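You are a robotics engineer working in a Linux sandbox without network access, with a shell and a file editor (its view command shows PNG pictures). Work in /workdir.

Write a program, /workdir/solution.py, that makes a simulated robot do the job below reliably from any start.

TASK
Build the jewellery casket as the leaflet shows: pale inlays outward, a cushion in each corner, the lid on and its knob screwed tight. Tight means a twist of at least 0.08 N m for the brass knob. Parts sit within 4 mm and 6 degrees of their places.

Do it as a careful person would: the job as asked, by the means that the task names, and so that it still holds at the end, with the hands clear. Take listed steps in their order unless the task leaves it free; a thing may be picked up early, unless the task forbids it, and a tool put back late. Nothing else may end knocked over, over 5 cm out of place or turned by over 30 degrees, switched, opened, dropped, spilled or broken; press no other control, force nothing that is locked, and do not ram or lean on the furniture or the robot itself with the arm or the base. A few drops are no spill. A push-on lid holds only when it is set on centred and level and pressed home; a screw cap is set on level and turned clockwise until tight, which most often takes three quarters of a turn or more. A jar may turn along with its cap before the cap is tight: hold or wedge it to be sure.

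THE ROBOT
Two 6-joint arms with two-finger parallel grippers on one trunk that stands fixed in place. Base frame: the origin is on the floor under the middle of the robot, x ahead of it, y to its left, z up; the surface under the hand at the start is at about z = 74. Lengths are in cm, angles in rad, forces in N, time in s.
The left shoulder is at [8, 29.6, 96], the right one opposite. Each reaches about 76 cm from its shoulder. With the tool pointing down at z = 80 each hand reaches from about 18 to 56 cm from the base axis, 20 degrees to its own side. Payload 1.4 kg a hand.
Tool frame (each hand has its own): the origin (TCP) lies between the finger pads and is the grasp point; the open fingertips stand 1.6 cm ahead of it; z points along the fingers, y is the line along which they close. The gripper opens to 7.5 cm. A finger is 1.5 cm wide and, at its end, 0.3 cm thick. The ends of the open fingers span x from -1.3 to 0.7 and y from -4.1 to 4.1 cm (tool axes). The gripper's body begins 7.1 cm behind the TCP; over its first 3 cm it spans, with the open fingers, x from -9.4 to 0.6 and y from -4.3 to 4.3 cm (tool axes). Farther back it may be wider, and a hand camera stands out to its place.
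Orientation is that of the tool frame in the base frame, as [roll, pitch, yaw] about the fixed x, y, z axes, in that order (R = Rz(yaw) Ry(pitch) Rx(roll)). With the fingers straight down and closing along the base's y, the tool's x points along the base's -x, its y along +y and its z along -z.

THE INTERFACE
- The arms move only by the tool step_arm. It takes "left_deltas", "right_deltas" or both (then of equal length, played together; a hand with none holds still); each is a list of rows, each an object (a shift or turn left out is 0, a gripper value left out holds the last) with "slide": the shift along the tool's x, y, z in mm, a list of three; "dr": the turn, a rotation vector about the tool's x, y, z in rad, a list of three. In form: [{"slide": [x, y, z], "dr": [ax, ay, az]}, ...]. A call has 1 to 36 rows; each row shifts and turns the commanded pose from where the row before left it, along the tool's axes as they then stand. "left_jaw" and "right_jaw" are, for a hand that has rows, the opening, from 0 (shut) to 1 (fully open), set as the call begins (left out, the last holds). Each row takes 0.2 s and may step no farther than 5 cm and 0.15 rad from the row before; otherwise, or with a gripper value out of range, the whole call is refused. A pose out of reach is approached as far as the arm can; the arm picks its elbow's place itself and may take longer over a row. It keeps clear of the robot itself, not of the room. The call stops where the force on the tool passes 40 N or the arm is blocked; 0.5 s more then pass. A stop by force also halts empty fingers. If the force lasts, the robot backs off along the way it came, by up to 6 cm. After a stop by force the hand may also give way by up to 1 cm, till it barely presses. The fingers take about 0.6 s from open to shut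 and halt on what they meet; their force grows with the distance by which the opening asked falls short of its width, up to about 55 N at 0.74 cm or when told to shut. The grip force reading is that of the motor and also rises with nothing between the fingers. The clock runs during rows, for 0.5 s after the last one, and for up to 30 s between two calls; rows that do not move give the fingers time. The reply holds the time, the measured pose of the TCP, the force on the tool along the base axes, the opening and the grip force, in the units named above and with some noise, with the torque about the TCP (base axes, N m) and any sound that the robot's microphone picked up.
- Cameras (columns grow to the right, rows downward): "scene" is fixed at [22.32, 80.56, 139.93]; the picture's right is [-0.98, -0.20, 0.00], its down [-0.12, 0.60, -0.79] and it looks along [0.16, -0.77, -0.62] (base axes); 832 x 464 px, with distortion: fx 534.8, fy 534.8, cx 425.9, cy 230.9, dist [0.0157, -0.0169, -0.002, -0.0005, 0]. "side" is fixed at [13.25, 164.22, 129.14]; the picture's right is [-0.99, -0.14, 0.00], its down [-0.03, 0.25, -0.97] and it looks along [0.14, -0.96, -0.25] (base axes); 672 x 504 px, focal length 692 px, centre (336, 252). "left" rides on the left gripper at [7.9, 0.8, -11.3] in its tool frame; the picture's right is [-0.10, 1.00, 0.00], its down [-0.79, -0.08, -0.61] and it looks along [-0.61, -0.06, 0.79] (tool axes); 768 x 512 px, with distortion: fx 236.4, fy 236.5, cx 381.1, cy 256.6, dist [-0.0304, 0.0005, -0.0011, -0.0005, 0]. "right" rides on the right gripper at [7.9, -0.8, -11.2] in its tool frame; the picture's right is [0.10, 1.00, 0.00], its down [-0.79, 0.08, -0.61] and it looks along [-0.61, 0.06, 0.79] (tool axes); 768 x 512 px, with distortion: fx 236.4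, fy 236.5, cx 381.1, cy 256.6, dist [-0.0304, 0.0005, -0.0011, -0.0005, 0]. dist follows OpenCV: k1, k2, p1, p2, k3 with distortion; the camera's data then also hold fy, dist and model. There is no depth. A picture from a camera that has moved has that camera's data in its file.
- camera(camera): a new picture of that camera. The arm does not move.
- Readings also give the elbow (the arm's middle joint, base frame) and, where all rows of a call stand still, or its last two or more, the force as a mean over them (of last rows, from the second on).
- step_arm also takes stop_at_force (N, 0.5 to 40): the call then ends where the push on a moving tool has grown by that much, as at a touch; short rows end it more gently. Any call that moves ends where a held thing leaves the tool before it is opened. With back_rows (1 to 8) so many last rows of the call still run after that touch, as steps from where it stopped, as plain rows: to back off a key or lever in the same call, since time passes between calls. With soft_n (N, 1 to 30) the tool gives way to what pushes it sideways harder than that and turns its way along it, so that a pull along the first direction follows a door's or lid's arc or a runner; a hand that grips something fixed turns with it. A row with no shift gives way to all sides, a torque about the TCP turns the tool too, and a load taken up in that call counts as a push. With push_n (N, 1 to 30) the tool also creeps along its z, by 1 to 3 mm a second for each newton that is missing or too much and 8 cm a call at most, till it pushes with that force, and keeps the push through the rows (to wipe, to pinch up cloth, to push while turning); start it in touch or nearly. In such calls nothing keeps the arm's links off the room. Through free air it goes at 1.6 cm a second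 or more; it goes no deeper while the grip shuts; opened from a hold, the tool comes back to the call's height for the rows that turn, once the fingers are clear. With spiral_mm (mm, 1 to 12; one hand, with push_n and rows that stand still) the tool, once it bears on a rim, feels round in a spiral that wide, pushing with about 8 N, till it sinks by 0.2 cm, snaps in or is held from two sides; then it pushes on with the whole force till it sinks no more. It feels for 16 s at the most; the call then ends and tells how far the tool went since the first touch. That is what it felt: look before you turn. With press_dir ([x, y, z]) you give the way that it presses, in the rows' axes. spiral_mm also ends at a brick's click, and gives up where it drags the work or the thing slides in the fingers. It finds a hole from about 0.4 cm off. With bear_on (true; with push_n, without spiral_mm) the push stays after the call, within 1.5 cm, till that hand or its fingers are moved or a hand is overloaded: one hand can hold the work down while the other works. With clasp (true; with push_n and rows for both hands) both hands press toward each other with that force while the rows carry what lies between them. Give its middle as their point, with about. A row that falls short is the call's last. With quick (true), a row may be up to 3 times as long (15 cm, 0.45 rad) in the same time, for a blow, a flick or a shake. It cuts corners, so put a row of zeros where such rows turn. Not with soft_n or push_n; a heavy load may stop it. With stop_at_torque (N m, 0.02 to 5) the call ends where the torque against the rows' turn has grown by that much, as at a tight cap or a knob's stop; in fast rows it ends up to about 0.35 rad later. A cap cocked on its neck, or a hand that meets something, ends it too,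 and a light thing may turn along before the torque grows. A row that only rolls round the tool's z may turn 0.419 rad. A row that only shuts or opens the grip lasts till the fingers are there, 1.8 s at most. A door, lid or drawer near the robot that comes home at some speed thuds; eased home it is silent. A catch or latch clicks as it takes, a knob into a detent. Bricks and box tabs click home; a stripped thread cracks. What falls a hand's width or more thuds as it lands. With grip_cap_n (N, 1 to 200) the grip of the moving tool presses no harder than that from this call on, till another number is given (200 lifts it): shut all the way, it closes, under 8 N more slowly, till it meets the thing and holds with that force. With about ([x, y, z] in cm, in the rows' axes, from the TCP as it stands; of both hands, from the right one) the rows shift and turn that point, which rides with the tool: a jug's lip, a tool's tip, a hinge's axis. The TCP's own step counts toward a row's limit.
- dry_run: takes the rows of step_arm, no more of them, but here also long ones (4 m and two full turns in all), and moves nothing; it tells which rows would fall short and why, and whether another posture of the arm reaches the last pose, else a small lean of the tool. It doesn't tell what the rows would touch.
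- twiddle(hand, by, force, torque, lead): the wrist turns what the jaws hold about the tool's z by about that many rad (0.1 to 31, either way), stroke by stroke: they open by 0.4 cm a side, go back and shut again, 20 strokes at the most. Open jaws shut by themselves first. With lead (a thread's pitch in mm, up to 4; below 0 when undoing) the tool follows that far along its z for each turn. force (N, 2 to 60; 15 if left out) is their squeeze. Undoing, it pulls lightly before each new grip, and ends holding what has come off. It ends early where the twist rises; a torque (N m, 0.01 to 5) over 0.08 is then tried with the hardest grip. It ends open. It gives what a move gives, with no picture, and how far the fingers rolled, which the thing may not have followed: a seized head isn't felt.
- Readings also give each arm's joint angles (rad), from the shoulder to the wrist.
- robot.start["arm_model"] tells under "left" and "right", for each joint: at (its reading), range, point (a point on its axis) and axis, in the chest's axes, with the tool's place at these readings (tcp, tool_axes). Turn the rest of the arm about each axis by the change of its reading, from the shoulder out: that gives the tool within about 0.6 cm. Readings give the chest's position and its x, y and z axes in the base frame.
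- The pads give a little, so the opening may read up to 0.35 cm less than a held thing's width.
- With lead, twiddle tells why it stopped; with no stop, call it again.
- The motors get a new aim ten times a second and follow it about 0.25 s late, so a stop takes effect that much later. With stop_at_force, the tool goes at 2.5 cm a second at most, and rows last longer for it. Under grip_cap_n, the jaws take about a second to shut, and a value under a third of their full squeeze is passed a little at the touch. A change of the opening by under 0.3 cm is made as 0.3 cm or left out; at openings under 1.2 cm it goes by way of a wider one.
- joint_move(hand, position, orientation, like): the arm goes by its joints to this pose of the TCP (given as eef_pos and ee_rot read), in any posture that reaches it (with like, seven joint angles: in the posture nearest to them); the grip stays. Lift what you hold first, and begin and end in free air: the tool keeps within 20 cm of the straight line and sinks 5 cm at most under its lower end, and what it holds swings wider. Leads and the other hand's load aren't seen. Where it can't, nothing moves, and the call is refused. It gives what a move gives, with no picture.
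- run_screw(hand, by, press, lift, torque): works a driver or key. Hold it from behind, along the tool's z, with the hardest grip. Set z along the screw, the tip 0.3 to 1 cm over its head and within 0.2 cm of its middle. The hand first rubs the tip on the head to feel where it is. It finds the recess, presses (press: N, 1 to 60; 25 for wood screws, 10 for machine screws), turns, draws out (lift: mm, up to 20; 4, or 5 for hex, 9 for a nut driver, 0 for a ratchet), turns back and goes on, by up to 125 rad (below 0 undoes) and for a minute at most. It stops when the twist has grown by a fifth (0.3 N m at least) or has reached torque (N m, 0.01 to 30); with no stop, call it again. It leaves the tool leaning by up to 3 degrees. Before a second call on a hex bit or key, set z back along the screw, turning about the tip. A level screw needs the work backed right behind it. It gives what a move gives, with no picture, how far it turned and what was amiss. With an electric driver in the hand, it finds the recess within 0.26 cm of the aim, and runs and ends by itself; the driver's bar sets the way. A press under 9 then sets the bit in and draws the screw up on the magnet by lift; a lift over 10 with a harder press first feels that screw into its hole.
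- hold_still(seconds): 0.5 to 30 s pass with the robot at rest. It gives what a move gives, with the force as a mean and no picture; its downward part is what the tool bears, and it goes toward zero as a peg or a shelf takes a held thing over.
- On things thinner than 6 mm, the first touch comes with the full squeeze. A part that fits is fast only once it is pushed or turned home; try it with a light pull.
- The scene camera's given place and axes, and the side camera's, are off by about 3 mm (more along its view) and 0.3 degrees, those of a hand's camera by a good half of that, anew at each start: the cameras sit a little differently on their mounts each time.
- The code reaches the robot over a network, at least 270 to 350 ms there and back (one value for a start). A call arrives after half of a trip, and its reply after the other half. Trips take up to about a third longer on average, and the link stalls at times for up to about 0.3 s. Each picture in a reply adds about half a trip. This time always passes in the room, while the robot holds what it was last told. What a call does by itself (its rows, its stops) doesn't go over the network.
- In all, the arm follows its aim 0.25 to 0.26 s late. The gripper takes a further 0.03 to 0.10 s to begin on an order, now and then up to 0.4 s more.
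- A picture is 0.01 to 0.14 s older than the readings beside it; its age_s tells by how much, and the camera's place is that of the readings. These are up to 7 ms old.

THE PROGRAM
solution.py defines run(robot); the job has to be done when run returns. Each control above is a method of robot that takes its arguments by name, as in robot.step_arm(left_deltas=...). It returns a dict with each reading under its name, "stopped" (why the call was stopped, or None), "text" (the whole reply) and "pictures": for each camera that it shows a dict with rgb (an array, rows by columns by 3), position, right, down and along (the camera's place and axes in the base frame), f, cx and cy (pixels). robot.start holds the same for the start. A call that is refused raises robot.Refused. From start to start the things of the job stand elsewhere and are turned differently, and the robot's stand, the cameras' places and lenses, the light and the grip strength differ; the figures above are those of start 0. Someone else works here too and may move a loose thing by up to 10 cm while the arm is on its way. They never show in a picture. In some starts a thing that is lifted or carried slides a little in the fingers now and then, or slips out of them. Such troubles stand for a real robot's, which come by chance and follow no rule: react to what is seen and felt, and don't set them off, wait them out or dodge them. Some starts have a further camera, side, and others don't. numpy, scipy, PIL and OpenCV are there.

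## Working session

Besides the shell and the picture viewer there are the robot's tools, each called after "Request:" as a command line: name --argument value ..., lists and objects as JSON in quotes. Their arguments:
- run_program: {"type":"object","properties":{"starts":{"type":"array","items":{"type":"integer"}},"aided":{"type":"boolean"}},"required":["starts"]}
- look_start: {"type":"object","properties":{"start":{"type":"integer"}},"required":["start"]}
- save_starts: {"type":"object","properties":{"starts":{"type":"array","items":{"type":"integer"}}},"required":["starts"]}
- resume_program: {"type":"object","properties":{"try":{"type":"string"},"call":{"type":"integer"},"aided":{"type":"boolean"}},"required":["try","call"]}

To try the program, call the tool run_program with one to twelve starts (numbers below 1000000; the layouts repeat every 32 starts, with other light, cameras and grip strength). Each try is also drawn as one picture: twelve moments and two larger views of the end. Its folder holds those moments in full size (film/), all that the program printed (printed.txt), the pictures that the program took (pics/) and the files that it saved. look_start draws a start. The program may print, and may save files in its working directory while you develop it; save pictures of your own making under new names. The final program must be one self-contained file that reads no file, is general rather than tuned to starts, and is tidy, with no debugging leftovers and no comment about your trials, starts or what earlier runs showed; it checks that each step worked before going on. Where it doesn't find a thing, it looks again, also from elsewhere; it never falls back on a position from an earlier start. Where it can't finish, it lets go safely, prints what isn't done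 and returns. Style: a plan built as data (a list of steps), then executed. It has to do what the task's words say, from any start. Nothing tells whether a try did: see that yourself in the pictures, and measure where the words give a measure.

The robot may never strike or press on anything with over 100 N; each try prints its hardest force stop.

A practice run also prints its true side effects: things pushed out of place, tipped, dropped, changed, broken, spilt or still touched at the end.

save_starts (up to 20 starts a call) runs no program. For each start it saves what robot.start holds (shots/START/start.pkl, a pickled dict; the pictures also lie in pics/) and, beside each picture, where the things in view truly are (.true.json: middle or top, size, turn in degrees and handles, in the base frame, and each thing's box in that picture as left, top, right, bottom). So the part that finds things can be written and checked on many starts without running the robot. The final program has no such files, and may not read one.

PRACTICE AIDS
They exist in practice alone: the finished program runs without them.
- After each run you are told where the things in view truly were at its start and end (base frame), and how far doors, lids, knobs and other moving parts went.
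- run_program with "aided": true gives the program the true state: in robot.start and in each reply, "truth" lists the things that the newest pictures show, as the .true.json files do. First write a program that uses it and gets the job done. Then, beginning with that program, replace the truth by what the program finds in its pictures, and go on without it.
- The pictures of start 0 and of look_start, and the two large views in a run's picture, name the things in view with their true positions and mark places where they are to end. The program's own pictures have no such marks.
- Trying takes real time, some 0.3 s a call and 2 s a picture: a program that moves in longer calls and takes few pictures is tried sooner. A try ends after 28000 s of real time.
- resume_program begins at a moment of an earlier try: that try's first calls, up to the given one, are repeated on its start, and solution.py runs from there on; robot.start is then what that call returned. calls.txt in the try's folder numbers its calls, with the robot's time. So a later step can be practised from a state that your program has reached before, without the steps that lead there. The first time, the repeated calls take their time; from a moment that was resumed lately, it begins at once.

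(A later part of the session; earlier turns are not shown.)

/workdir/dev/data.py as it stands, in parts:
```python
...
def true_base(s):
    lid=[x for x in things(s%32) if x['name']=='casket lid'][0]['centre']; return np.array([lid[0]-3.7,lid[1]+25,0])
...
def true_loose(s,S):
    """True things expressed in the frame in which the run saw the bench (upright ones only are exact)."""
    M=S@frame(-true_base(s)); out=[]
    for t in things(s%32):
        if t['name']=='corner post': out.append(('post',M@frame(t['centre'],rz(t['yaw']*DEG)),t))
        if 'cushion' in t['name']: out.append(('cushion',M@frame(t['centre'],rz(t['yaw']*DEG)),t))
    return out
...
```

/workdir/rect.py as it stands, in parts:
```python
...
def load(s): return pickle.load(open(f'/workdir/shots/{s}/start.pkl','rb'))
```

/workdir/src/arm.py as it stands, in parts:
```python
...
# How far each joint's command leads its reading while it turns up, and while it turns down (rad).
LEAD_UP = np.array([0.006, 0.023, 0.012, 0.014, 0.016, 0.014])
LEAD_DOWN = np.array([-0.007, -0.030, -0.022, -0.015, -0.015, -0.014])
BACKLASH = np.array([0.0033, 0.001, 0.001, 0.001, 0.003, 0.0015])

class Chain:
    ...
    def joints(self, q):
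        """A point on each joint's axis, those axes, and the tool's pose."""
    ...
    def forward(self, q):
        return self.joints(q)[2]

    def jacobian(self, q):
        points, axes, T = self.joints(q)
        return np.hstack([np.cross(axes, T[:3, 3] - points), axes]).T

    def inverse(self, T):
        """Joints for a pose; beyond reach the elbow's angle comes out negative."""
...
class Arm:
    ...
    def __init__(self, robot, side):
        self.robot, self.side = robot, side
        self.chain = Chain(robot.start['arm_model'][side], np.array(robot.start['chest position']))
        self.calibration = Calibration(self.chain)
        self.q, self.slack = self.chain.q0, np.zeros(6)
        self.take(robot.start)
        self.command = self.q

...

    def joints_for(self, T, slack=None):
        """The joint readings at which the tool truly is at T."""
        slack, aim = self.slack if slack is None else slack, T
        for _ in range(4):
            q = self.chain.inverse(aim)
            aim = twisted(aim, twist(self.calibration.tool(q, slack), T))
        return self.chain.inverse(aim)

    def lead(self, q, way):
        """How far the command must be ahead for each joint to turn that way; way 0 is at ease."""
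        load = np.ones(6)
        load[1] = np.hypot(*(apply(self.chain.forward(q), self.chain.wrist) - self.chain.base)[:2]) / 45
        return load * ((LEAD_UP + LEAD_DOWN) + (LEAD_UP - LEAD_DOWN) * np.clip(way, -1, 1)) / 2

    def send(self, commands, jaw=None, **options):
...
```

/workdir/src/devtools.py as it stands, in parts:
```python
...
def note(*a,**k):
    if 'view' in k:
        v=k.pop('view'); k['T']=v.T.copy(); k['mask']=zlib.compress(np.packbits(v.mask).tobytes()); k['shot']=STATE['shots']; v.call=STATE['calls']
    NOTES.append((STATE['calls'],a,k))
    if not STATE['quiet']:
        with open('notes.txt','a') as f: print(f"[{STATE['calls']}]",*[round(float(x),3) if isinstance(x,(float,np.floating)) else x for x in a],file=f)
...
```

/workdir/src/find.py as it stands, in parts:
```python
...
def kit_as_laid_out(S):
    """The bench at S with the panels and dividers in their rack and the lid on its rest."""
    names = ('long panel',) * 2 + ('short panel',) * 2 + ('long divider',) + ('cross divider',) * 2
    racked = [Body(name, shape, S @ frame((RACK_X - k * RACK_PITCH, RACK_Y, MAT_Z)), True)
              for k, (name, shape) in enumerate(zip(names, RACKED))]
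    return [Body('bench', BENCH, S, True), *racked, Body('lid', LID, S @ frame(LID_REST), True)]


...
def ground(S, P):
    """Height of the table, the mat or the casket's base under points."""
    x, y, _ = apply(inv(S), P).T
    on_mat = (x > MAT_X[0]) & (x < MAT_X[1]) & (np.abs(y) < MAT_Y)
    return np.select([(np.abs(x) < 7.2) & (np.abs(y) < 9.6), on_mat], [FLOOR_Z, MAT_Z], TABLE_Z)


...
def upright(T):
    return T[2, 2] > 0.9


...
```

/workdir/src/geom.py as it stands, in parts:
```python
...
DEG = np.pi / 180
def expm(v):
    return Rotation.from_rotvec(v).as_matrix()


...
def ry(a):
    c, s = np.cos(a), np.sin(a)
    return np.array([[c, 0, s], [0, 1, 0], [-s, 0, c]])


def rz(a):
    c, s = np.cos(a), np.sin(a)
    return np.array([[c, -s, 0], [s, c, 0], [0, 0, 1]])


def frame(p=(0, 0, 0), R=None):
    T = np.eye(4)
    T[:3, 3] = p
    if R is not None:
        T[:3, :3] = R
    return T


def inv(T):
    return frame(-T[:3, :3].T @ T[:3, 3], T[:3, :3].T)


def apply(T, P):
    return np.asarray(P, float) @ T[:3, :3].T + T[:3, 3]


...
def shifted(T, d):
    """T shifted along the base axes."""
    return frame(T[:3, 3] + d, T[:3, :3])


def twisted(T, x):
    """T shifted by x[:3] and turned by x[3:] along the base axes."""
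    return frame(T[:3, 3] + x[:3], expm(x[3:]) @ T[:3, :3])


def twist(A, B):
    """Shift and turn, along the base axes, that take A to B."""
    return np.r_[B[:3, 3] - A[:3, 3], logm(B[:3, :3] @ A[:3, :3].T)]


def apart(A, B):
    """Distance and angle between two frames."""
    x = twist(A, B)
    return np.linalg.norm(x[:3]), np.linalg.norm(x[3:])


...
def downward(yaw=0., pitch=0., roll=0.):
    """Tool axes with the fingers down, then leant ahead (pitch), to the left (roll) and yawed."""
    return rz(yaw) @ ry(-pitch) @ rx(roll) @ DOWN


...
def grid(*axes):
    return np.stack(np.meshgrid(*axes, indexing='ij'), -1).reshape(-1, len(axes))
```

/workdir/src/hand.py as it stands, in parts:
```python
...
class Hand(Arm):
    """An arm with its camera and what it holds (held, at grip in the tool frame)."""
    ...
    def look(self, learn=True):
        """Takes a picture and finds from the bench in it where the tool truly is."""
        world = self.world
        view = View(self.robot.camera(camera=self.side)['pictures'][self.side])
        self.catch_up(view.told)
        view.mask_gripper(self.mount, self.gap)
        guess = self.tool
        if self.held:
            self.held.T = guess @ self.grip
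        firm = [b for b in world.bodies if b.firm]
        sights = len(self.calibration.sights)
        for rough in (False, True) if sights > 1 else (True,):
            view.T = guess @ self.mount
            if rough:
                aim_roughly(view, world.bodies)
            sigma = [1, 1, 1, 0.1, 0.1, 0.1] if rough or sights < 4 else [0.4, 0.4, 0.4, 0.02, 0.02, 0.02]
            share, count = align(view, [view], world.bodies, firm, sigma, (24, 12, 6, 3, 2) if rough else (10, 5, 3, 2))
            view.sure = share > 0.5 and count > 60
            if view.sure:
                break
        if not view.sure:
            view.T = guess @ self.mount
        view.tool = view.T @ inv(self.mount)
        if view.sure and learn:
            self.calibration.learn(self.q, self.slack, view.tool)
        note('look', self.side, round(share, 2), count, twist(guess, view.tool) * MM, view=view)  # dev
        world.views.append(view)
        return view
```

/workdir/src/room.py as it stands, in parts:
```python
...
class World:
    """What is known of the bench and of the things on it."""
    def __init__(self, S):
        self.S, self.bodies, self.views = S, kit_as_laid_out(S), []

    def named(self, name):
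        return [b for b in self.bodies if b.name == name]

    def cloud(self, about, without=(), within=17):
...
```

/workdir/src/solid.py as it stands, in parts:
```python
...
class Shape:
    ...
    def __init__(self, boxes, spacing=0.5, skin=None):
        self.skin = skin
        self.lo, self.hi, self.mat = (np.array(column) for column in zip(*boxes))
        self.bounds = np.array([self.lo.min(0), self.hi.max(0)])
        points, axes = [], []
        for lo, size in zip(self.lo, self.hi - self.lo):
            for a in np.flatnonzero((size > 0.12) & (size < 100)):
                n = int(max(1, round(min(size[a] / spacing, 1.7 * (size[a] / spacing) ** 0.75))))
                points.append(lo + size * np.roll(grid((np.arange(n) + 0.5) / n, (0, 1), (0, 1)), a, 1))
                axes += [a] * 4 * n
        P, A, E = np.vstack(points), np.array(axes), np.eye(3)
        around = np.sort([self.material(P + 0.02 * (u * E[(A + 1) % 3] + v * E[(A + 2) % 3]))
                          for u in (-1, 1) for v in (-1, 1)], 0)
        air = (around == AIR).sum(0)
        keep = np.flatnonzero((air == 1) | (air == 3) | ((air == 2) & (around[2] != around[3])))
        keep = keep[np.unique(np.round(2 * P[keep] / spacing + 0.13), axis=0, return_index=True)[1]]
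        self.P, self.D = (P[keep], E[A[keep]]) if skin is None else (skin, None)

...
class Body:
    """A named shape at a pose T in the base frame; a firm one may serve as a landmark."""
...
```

```bash
cd /workdir && python3 - <<'EOF'
import re
p='src/arm.py'; s=open(p).read()
s=s.replace('''LEAD_UP = np.array([0.006, 0.023, 0.012, 0.014, 0.016, 0.014])
LEAD_DOWN = np.array([-0.007, -0.030, -0.022, -0.015, -0.015, -0.014])
''','''LEAD_UP = np.array([0.008, 0.023, 0.0135, 0.0115, 0.0115, 0.014])
LEAD_DOWN = np.array([-0.008, -0.031, -0.018, -0.012, -0.011, -0.014])
STIFFNESS = np.array([8000, 8000, 8000, 1000, 1000, 1000])
''')
s=s.replace('''    def jacobian(self, q):
        points, axes, T = self.joints(q)
        return np.hstack([np.cross(axes, T[:3, 3] - points), axes]).T
''','''    def jacobian(self, q, point=(0, 0, 0)):
        points, axes, T = self.joints(q)
        return np.hstack([np.cross(axes, apply(T, point) - points), axes]).T
''')
s=s.replace('''    def joints_for(self, T, slack=None):
        """The joint readings at which the tool truly is at T."""
        slack, aim = self.slack if slack is None else slack, T
        for _ in range(4):
            q = self.chain.inverse(aim)
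            aim = twisted(aim, twist(self.calibration.tool(q, slack), T))
        return self.chain.inverse(aim)
''','''    def joints_for(self, T, slack=None, rounds=4):
        """The joint readings at which the tool truly is at T."""
        slack, q = self.slack if slack is None else slack, self.chain.inverse(T)
        for _ in range(rounds):
            q = self.chain.inverse(self.chain.forward(q) @ inv(self.calibration.tool(q, slack)) @ T)
        return q

    def effort(self, q, point, force):
        """How far the command must be ahead for a point of the tool to push with that force."""
        return force @ self.chain.jacobian(q, point)[:3] / STIFFNESS
''')
s=s.replace('''        return load * ((LEAD_UP + LEAD_DOWN) + (LEAD_UP - LEAD_DOWN) * np.clip(way, -1, 1)) / 2
''','''        friction = load * ((LEAD_UP + LEAD_DOWN) + (LEAD_UP - LEAD_DOWN) * np.clip(way, -1, 1)) / 2
        return friction + self.effort(q, (0, 0, 2.5), self.weight * Z)
''')
s=s.replace("self.q, self.slack = self.chain.q0, np.zeros(6)","self.q, self.slack, self.weight = self.chain.q0, np.zeros(6), 0")
open(p,'w').write(s)
p='src/solid.py'; s=open(p).read()
s=s.replace("        self.bounds = np.array([self.lo.min(0), self.hi.max(0)])\n","        self.bounds, self.volume = np.array([self.lo.min(0), self.hi.max(0)]), (self.hi - self.lo).prod(1).sum()\n")
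open(p,'w').write(s)
p='src/room.py'; s=open(p).read()
s=s.replace("self.S, self.bodies, self.views = S, kit_as_laid_out(S), []","self.S, self.bodies = S, kit_as_laid_out(S)")
s=s.replace('''    def named(self, name):
        return [b for b in self.bodies if b.name == name]
''','''    def loose(self, name):
        return [b for b in self.bodies if b.name == name and b.seat is None]

    def fitted(self, name):
        return [b for b in self.bodies if b.name == name and b.seat is not None]
''')
open(p,'w').write(s)
p='src/hand.py'; s=open(p).read()
s=s.replace("        world.views.append(view)\n","")
open(p,'w').write(s)
EOF
cat > src/plan.py <<'EOF'
from dataclasses import dataclass
from scipy.optimize import linear_sum_assignment
from hand import *

# ---------------------------------------------------------------- the kinds of parts


@dataclass
class Kind:
    """How one kind of part is held and where it goes."""
    shape: Shape
    seats: list       # its places in the bench frame
    turns: int        # in how many ways, turned about z, it sits alike
    pinches: list     # tool poses in its own frame
    width: float      # between the fingers
    opening: float    # of the fingers as they come and go
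    gates: list       # height above the seat at which it enters, the parts that take it there, and where
    force: float = 200
    thin: bool = False


def pinches(places, yaws, pitches, pad=(0, 0, 1.0)):
    """Tool poses that bring a point of the pads to those places, leant about the closing line."""
    return [frame(place, downward(yaw * DEG, pitch * DEG)) @ frame(-np.array(pad))
            for place in places for yaw in yaws for pitch in pitches]


def board(shape, seats, turns, offsets, depth, host, *more_gates):
    """A panel or divider: pinched by its faces near the top and let down into grooves at both ends."""
    thick, long, tall = shape.bounds[1]
    return Kind(shape, [frame((x, y, FLOOR_Z), rz(yaw * DEG)) for x, y, yaw in seats], turns,
                pinches([(0, y, tall - depth) for y in offsets], (-90, 90), range(-30, 41, 10)), 2 * thick,
                2 * thick + 1.6, [(PANEL_TALL, host, [(0, -long), (0, long)]), *more_gates], thin=True)


SQUARE, ROUND = range(0, 360, 90), range(0, 360, 30)
KINDS = {
    'post': Kind(POST, [frame((a * HOLE_X, b * HOLE_Y, FLOOR_Z - TENON_TALL), rz(k * np.pi / 2))
                        for k, (a, b) in enumerate(CORNERS)], 1,
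                 pinches([(POST_TALL - 2.2) * Z], SQUARE, range(-30, 41, 5))
                 + pinches([(POST_TALL - 1.6) * Z], SQUARE, [*range(-135, -40, 10), *range(45, 136, 10)], (0, 0, 1.45)),
                 2 * POST_HALF, 3.3, [(TENON_TALL, None, [])]),
    'long panel': board(LONG_PANEL, [(HOLE_X, 0, 180), (-HOLE_X, 0, 0)], 1, (-4, 0, 4), 1.3, 'post'),
    'short panel': board(SHORT_PANEL, [(0, -HOLE_Y, 90), (0, HOLE_Y, -90)], 1, (-2, 0, 2), 1.3, 'post'),
    'long divider': board(LONG_DIVIDER, [(0, 0, 0)], 2, (-4.4, 0, 4.4), 0.9, 'short panel'),
    'cross divider': board(CROSS_DIVIDER, [(0, -SLOT_Y, 90), (0, SLOT_Y, 90)], 2, (-2.6, -1.5, 1.5, 2.6), 0.8,
                           'long panel', (DIVIDER_TALL, 'long divider', [(0, 0)])),
    'cushion': Kind(CUSHION, [frame((a * 2.65, b * 5.17, FLOOR_Z)) for a, b in CORNERS], 4,
                    pinches([(CUSHION_TALL - 0.6) * Z], SQUARE, range(-30, 41, 10), (0, 0, 1.35)),
                    4.3, 6.2, [(2.9, None, [])], force=8),
    'lid': Kind(LID, [frame((RIM_Z - LID_PLUG) * Z)], 2,
                [H for pitch in range(0, 41, 5) for H in
                 pinches([(LID_TOP + 0.1 + 0.004 * pitch) * Z], ROUND, [pitch], (min(0.025 * pitch, 0.5), 0, 1.6))],
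                0.44, 2.0, [(LID_PLUG, 'post', [(a * HOLE_X, b * HOLE_Y) for a, b in CORNERS])]),
    'knob': Kind(KNOB, [frame((RIM_Z - LID_PLUG + LID_TOP) * Z)], 12,
                 pinches([1.85 * Z], ROUND, range(0, 41, 10), (0, 0, 1.1)),
                 2.4, 3.8, [(STUD_TOP - LID_TOP, 'lid', [(0, 0)])], force=20),
}

# ---------------------------------------------------------------- choosing hand, pinch and place


@dataclass
class Move:
    """A hand takes a body by a pinch to a target: a seat if final, else a spot to take it anew from."""
    hand: Hand
    body: Body
    pinch: np.ndarray
    target: np.ndarray
    final: bool


def strain(hand, T):
    """How near to its limits the arm is with the tool at T; infinite beyond them."""
    q = hand.joints_for(T, np.zeros(6), 2)
    spare = np.minimum(q - hand.chain.limits[:, 0], hand.chain.limits[:, 1] - q)
    spare[2] = q[2] - 0.33
    return ((0.12 / spare) ** 2).sum() if spare.min() > 0.07 else np.inf


def leant(hand, T, pivot, angle):
    """A board at T, leant toward the arm about the line along it through a point of its own."""
    away = np.sign(T[:2, 0] @ (T[:2, 3] - hand.chain.base[:2]))
    return T @ frame(pivot, ry(-away * angle)) @ frame(-pivot)


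def stance(hand, kind, T, pinch, heights, pivot):
    """The least lean at which the hand has the part so high above T, and the strain at it."""
    for lean in np.arange(0, 29 if kind.thin else 1, 2) * DEG:
        tool = leant(hand, T, pivot, lean) @ pinch
        if hand.chain.inverse(tool)[2] > -0.4:
            total = strain(hand, shifted(tool, max(heights) * Z))
            if total < (2 if kind.thin else np.inf):
                return lean, total + strain(hand, shifted(tool, min(heights) * Z))
    return 0, np.inf


def ratings(hands, body, T, final=False):
    """For each hand and pinch, how awkward it is to hold the body at T."""
    world, kind = hands[0].world, KINDS[body.name]
    others, own = world.cloud(T[:3, 3], [body]), apply(T, body.shape.P)
    heights = (kind.gates[0][0] * (body.name == 'cushion'), kind.gates[0][0] + 0.8) if final else (0, 1.5)
    costs = np.full((len(hands), len(kind.pinches)), np.inf)
    for j, pinch in enumerate(kind.pinches):
        tool = shifted(T @ pinch, (heights[0] + 0.7 * (heights[0] > 0)) * Z)
        if tool[2, 2] > -0.45:
            continue
        for i, hand in enumerate(hands):
            lean, cost = stance(hand, kind, T, pinch, heights, np.zeros(3) if final else pinch[:3, 3])
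            costs[i, j] = cost + lean / DEG * (0.8 if final else 0.3)
        if np.isfinite(costs[:, j]).any():
            room, above = world.room(tool, kind.width, kind.opening - 0.7 * final, others)
            room = min(room, world.room(tool, kind.opening, kind.opening, own)[0] + 0.2 * (body.name != 'cushion'))
            aside = np.abs(pinch[1, 3] - 1.0 * pinch[1, 2]) * kind.thin
            costs[:, j] += 6 * (1 + tool[2, 2]) + 0.15 * aside + (0.5 / room) ** 2 if room > 0.15 and above > 0.1 else np.inf
    return costs


def free_spots(world, body):
    """Poses on bare felt, apart from each other, where a part can be set down."""
    P = apply(world.S, grid(np.arange(MAT_X[0] + 3.5, MAT_X[1] - 3, 1.), np.arange(-32, 18, 1.), (MAT_Z,)))
    cloud = world.cloud(world.S[:3, 3], [body], 60)
    cloud = cloud[cloud[:, 2] > MAT_Z + 0.3]
    clear = np.array([(np.linalg.norm(cloud[:, :2] - p[:2], axis=1) - 0.3 * (cloud[:, 2] - MAT_Z)).min() for p in P])
    clear[(ground(world.S, P) != MAT_Z) | (np.linalg.norm(P[:, :2] - np.array(LID_REST[:2]) - world.S[:2, 3], axis=1) < 9)] = 0
    worth = np.where(clear > body.shape.bounds[1, 0] + 1.2, np.minimum(clear, 4.5), -99) - 0.06 * np.hypot(P[:, 0] - 38, P[:, 1])
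    spots = []
    while worth.max() > -50 and len(spots) < 3:
        spots.append((P[worth.argmax()], clear[worth.argmax()]))
        worth[np.linalg.norm(P - spots[-1][0], axis=1) < 9] = -99
    return spots


def detour(hands, body, picking, placing):
    """The first leg of the best way to a seat by way of one or two new holds, or None."""
    spots = free_spots(hands[0].world, body)
    standing = [frame(p, rz(yaw * DEG)) for p, _ in spots for yaw in range(0, 360 if body.name == 'post' else 90, 45)]
    lying = [frame(p + POST_HALF * Z, rz(yaw * DEG) @ ry(np.pi / 2) @ rz(roll * DEG)) @ frame(-3.5 * Z)
             for p, clear in spots if clear > 3.6 and not upright(body.T) for yaw in range(0, 360, 45) for roll in SQUARE]
    goals = [(costs, 0) for costs in placing]
    for poses in (standing, lying if body.name == 'post' else []):
        stops = [ratings(hands, body, T) for T in poses]
        goals = [(costs, min((costs + goal).min() + rest for goal, rest in goals)) for costs in stops]
        totals = np.array([picking + costs + rest for costs, rest in goals])
        if np.isfinite(totals).any():
            k, i, j = np.unravel_index(totals.argmin(), totals.shape)
            return Move(hands[i], body, KINDS[body.name].pinches[j], poses[k], False)
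    return None


def free_seats(world, name):
    """The seats of that kind that are still empty, the farthest first."""
    seats = [world.S @ seat for seat in KINDS[name].seats]
    return sorted((T for T in seats if all(apart(T, b.seat)[0] > 1 for b in world.fitted(name))), key=lambda T: -T[0, 3])


def choose(hands, name):
    """The next move for a part of that name, or None if none of those known can be brought nearer its seat."""
    world, kind = hands[0].world, KINDS[name]
    bodies = world.loose(name)
    if not bodies:
        return None
    seats = [[T @ frame(R=rz(2 * np.pi * k / kind.turns)) for k in range(kind.turns)] for T in free_seats(world, name)]
    picking = np.array([ratings(hands, body, body.T) for body in bodies])
    placing = np.array([[ratings(hands, bodies[0], T, True) for T in turned_ways] for turned_ways in seats])
    totals = placing[:, None] + picking[None, :, None]
    best = totals.min((2, 3, 4))
    stuck = np.isinf(picking).all((1, 2))
    for s, b in zip(*linear_sum_assignment(np.minimum(best, 25) + 25 * stuck)):
        note('choose', name, s, b, best)  # dev
        if best[s, b] < 25:
            k, i, j = np.unravel_index(totals[s, b].argmin(), totals[s, b].shape)
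            return Move(hands[i], bodies[b], kind.pinches[j], seats[s][k], True)
        move = None if stuck[b] or kind.thin else detour(hands, bodies[b], picking[b], placing[s])
        if move:
            return move
    return None
EOF
cat > t6.py <<'EOF'
import sys; sys.path.insert(0,'dev')
from data import *
from plan import *
class R:
    def __init__(s,n): s.start=pickle.load(open(f'shots/{n}/start.pkl','rb'))
def world_of(s):
    S=frame(true_base(s)); W=World(S)
    W.bodies.append(Body('leaflet',LEAFLET,S@frame((19,0,TABLE_Z),ry(LEAFLET_LEAN))))
    for n,T,t in true_loose(s,S):
        if n=='post':
            if t['tilt']>10:
                c=T[:3,3]; out=0. if c[0]-S[0,3]>11 else -np.pi/2 if c[1]-S[1,3]<-30 else 1.2
                T=frame(c,rz(out)@ry(t['tilt']*DEG))
            W.bodies.append(Body(n,POST,T@frame(-POST_TALL/2*Z)))
        else:
            c=T[:3,3]; ax=-Y if c[1]-S[1,3]>-37 else X
            W.bodies.append(Body(n,CUSHION,frame(c,expm(ax*t['tilt']*DEG)@T[:3,:3])@frame(-1.4*Z)))
    W.bodies.append(Body('knob',KNOB,S@frame((-11,12,MAT_Z))))
    return W
def describe(m):
    h=m.hand; k=KINDS[m.body.name]; out=h.side[0].upper()
    for T,final in((m.body.T,False),(m.target,m.final)):
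        t=T@m.pinch; lean,c=stance(h,k,T,m.pinch,(0,k.gates[0][0]+.8) if final else (0,1.5),np.zeros(3) if final else m.pinch[:3,3])
        out+=f"{np.arccos(-t[2,2].clip(-1,1))/DEG:.0f}"+(f"~{lean/DEG:.0f}" if lean else '')+'>'
    return out[:-1]+('' if m.final else '*')
if __name__=='__main__':
  for s in map(int,sys.argv[1:]):
    W=world_of(s); r=R(s); H=[Hand(r,x,W) for x in('left','right')]; line=f'{s} {W.S[:2,3].round()}'; t=time.time()
    for name in KINDS:
        line+=' |'
        for _ in range(9):
            if not free_seats(W,name): break
            m=choose(H,name)
            if not m: line+=' FAIL'; break
            line+=' '+describe(m); m.body.T=m.target; m.body.seat=m.target if m.final else None
    print(line,round(time.time()-t),flush=True)
EOF
(python3 t6.py 0 3 1 24 > v/o1.txt 2>&1 &  python3 t6.py 4 10 21 > v/o2.txt 2>&1; wait); cat v/o1.txt v/o2.txt
```

```text
0 [45. 10.] | L10>10 L0>0 L5>5 L15>15 | L10>10 L0>0 | L10>10 L0>0 | L0>0 | L10>10 L10>10 | L15>20 R20>20 L0>0 R14>10 | R25>25 | L0>0 19
3 [50.  0.] | L20>20 R15>15 L5>5 R5>5 | L30>30~8 L10~4>10 | L40>40 L10>10 | L30>30 | L20>20 L10>10 | L21>20 R11>20 R20>20 R10>10 | R20>20 | L20>20 18
1 [ 55. -10.] | R40>40 R25>25 R15>15 R5>5 | L40~4>40 FAIL | R30~14>30 FAIL | R30~6>30 | R20~2>20 R20>20 | R30>30 R20>20 R9>20 R10>10 | R20>20 | R20>20 15
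24 [40. 10.] | L0>0 L0>0 R5>5 FAIL | L0>0 L0>0 | L0>0 L0>0 | L0>0 | L10>10 L10>10 | R10>10 L10>10 R0>0 FAIL | R20>20 | L0>0 20
4 [60.  5.] | L40>40 R55>55 L15>15 L35>35 | L30~18>30~2 FAIL | L40>40~2 L30~8>30 | L40>40~10 | L40>40 L40>40 | L40>40 L40>40 R40>40 FAIL | R30>30* L35>35 | L40>40 14
10 [ 60. -10.] | R55>55 R35>35 L30>30 R10>10 | L40~16>40~6 FAIL | R40~26>40~2 FAIL | R30~20>30~10 | R40>40 R40>40 | R28>40 R30>30 R19>30 R20>20 | R30>30 | R30>30 12
21 [50.  0.] | R20>20 L5>5 R5>5 FAIL | L20~4>20~2 L10~4>10 | L40>40 L10>10 | L30>30 | L20>20 L10>10 | L10>20 R8>20 L10>10 R10>10 | R20>20 | L20>20 16
```

```bash
cd /workdir && cat > t7.py <<'EOF'
from t6 import *
s=int(sys.argv[1]); stop=sys.argv[2]
W=world_of(s); r=R(s); H=[Hand(r,x,W) for x in('left','right')]
for name in KINDS:
    for _ in range(9):
        if not free_seats(W,name): break
        m=choose(H,name)
        if not m: break
        m.body.T=m.target; m.body.seat=m.target if m.final else None
    if name==stop: break
k=KINDS[name]; b=W.loose(name)[0]; seat=free_seats(W,name)[0]; print(b.T[:3,3],seat[:3,3])
for T,final in((b.T,False),(seat,True)):
    others,own=W.cloud(T[:3,3],[b]),apply(T,b.shape.P); hs=(k.gates[0][0]*(name=='cushion'),k.gates[0][0]+.8) if final else (0,1.5)
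    for j,p in enumerate(k.pinches):
        tool=shifted(T@p,(hs[0]+.7*(hs[0]>0))*Z)
        st=[stance(h,k,T,p,hs,np.zeros(3) if final else p[:3,3]) for h in H]
        if min(c for _,c in st)<99 and tool[2,2]<-.45: print(final,j,p[:3,3],'tilt %.0f'%(np.arccos(-tool[2,2])/DEG),np.array([(l/DEG,c) for l,c in st]).ravel(),np.array([*W.room(tool,k.width,k.opening-.7*final,others),W.room(tool,k.opening,k.opening,own)[0]]))
EOF
python3 t7.py 1 'long panel' | head -70
```

```text
[63.4 14.5 75.1] [ 60.6 -10.   76.7]
False 3 [ 0.  -4.   4.7] tilt 0 [28.     1.741  0.       inf] [1.2   3.1   0.807]
False 4 [-0.    -3.826  4.685] tilt 10 [24.     0.851  0.       inf] [1.2   2.988 0.806]
False 5 [-0.    -3.658  4.64 ] tilt 20 [20.     0.948  0.       inf] [1.2   2.897 0.805]
False 6 [-0.    -3.5    4.566] tilt 30 [16.     2.567  0.       inf] [1.2   2.83  0.805]
False 7 [-0.    -3.357  4.466] tilt 40 [14.     2.665  0.       inf] [1.2   2.79  0.805]
False 8 [ 0.    -3.5    4.566] tilt 30 [16.     1.509  0.       inf] [ 1.2    2.93  -0.086]
False 9 [ 0.    -3.658  4.64 ] tilt 20 [16.     1.798  0.       inf] [1.2   2.965 0.805]
False 10 [ 0.    -3.826  4.685] tilt 10 [18.     1.314  0.       inf] [1.2   3.022 0.806]
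False 11 [ 0.  -4.   4.7] tilt 0 [20.     1.655  0.       inf] [1.2   3.1   0.807]
False 12 [-0.    -4.174  4.685] tilt 10 [24.     1.905  0.       inf] [1.2   2.988 0.805]
False 19 [0.  0.  4.7] tilt 0 [24.     1.195  0.       inf] [1.2   3.1   0.807]
False 20 [-0.     0.174  4.685] tilt 10 [20.     1.175  0.       inf] [1.2   2.988 0.805]
False 21 [-0.     0.342  4.64 ] tilt 20 [18.     0.742  0.       inf] [1.2   2.897 0.804]
False 22 [-0.     0.5    4.566] tilt 30 [16.     0.772  0.       inf] [1.2   2.83  0.803]
False 23 [-0.     0.643  4.466] tilt 40 [14.     1.266  0.       inf] [1.2   2.79  0.803]
False 24 [0.    0.5   4.566] tilt 30 [16.     1.256  0.       inf] [1.2   2.93  0.803]
False 25 [0.    0.342 4.64 ] tilt 20 [16.     1.007  0.       inf] [1.2   2.965 0.804]
False 26 [0.    0.174 4.685] tilt 10 [16.     1.323  0.       inf] [1.2   3.022 0.805]
False 27 [0.  0.  4.7] tilt 0 [18.     1.145  0.       inf] [1.2   3.1   0.807]
False 28 [-0.    -0.174  4.685] tilt 10 [20.     1.621  0.       inf] [1.2   2.988 0.805]
False 29 [-0.    -0.342  4.64 ] tilt 20 [24.     2.187  0.       inf] [1.2   2.897 0.804]
False 34 [0.    3.826 4.685] tilt 10 [24.     2.388  0.       inf] [1.2   3.022 0.806]
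False 35 [0.  4.  4.7] tilt 0 [20.     1.719  0.       inf] [1.2   3.1   0.807]
False 36 [-0.     4.174  4.685] tilt 10 [18.     0.861  0.       inf] [1.2   2.988 0.805]
False 37 [-0.     4.342  4.64 ] tilt 20 [16.     0.861  0.       inf] [1.2   2.897 0.802]
False 38 [-0.     4.5    4.566] tilt 30 [14.     1.496  0.       inf] [1.2   2.83  0.801]
False 39 [-0.     4.643  4.466] tilt 40 [14.    1.29  0.     inf] [1.2  2.79 0.8 ]
False 40 [0.    4.5   4.566] tilt 30 [16.     1.824  0.       inf] [1.2   2.93  0.801]
False 41 [0.    4.342 4.64 ] tilt 20 [16.    0.89  0.     inf] [1.2   2.965 0.802]
False 42 [0.    4.174 4.685] tilt 10 [14.     3.055  0.       inf] [1.2   3.022 0.805]
False 43 [0.  4.  4.7] tilt 0 [16.    1.17  0.     inf] [1.2   3.1   0.807]
False 44 [-0.     3.826  4.685] tilt 10 [18.     1.119  0.       inf] [1.2   2.988 0.806]
False 45 [-0.     3.658  4.64 ] tilt 20 [20.     1.832  0.       inf] [1.2   2.897 0.805]
False 46 [-0.     3.5    4.566] tilt 30 [24.     3.066  0.       inf] [1.2   2.83  0.805]
True 3 [ 0.  -4.   4.7] tilt 0 [ 0.       inf 26.     1.001] [0.567 3.1   0.807]
True 4 [-0.    -3.826  4.685] tilt 10 [ 0.       inf 22.     0.545] [1.072 2.988 0.806]
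True 5 [-0.    -3.658  4.64 ] tilt 20 [ 0.       inf 18.     0.524] [1.2   2.897 0.805]
True 6 [-0.    -3.5    4.566] tilt 30 [ 0.       inf 14.     0.694] [1.2   2.83  0.805]
True 7 [-0.    -3.357  4.466] tilt 40 [ 0.       inf 10.     1.667] [0.491 2.79  0.805]
True 8 [ 0.    -3.5    4.566] tilt 30 [ 0.       inf 10.     1.131] [-0.054  2.93  -0.086]
True 9 [ 0.    -3.658  4.64 ] tilt 20 [ 0.       inf 12.     1.256] [1.069 2.965 0.805]
True 10 [ 0.    -3.826  4.685] tilt 10 [ 0.       inf 14.     1.813] [1.2   3.022 0.806]
True 11 [ 0.  -4.   4.7] tilt 0 [ 0.       inf 18.     2.581] [1.2   3.1   0.807]
True 14 [-0.    -4.5    4.566] tilt 30 [26.     0.556  0.       inf] [1.2   2.83  0.801]
True 15 [-0.    -4.643  4.466] tilt 40 [20.     0.943  0.       inf] [0.697 2.79  0.8  ]
True 18 [ 0.    -0.174  4.685] tilt 10 [ 0.       inf 26.     1.877] [1.2   3.022 0.805]
True 19 [0.  0.  4.7] tilt 0 [ 0.       inf 22.     0.685] [1.2   3.1   0.807]
True 20 [-0.     0.174  4.685] tilt 10 [ 0.       inf 18.     0.639] [1.2   2.988 0.805]
True 21 [-0.     0.342  4.64 ] tilt 20 [ 0.       inf 14.     1.009] [1.2   2.897 0.804]
True 22 [-0.     0.5    4.566] tilt 30 [ 0.       inf 12.     0.659] [1.2   2.83  0.803]
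True 23 [-0.     0.643  4.466] tilt 40 [ 0.       inf 10.     0.616] [1.2   2.79  0.803]
True 24 [0.    0.5   4.566] tilt 30 [0.      inf 8.    1.531] [-0.327  2.93   0.803]
True 25 [0.    0.342 4.64 ] tilt 20 [ 0.       inf 10.     1.161] [0.671 2.965 0.804]
True 26 [0.    0.174 4.685] tilt 10 [ 0.     inf 12.    1.25] [1.2   3.022 0.805]
True 27 [0.  0.  4.7] tilt 0 [ 0.       inf 14.     1.917] [1.2   3.1   0.807]
True 28 [-0.    -0.174  4.685] tilt 10 [ 0.     inf 18.    2.63] [1.2   2.988 0.805]
True 31 [-0.    -0.643  4.466] tilt 40 [26.     0.646  0.       inf] [1.2   2.79  0.803]
True 33 [0.    3.658 4.64 ] tilt 20 [ 0.       inf 28.     0.789] [1.069 2.965 0.805]
True 34 [0.    3.826 4.685] tilt 10 [ 0.       inf 22.     0.907] [1.2   3.022 0.806]
True 35 [0.  4.  4.7] tilt 0 [ 0.       inf 18.     0.789] [1.2   3.1   0.807]
True 36 [-0.     4.174  4.685] tilt 10 [ 0.       inf 14.     1.522] [1.2   2.988 0.805]
True 37 [-0.     4.342  4.64 ] tilt 20 [ 0.       inf 12.     0.926] [1.2   2.897 0.802]
True 38 [-0.     4.5    4.566] tilt 30 [ 0.       inf 10.     0.951] [1.2   2.83  0.801]
True 39 [-0.     4.643  4.466] tilt 40 [0.      inf 8.    1.492] [0.697 2.79  0.8  ]
True 40 [0.    4.5   4.566] tilt 30 [0.      inf 8.    1.247] [-0.415  2.93   0.801]
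True 41 [0.    4.342 4.64 ] tilt 20 [ 0.       inf 10.     0.756] [-0.409  2.965  0.802]
True 42 [0.    4.174 4.685] tilt 10 [ 0.       inf 10.     1.433] [0.012 3.022 0.805]
True 43 [0.  4.  4.7] tilt 0 [ 0.       inf 12.     1.418] [0.567 3.1   0.807]
True 44 [-0.     3.826  4.685] tilt 10 [ 0.       inf 14.     2.354] [1.072 2.988 0.806]
```

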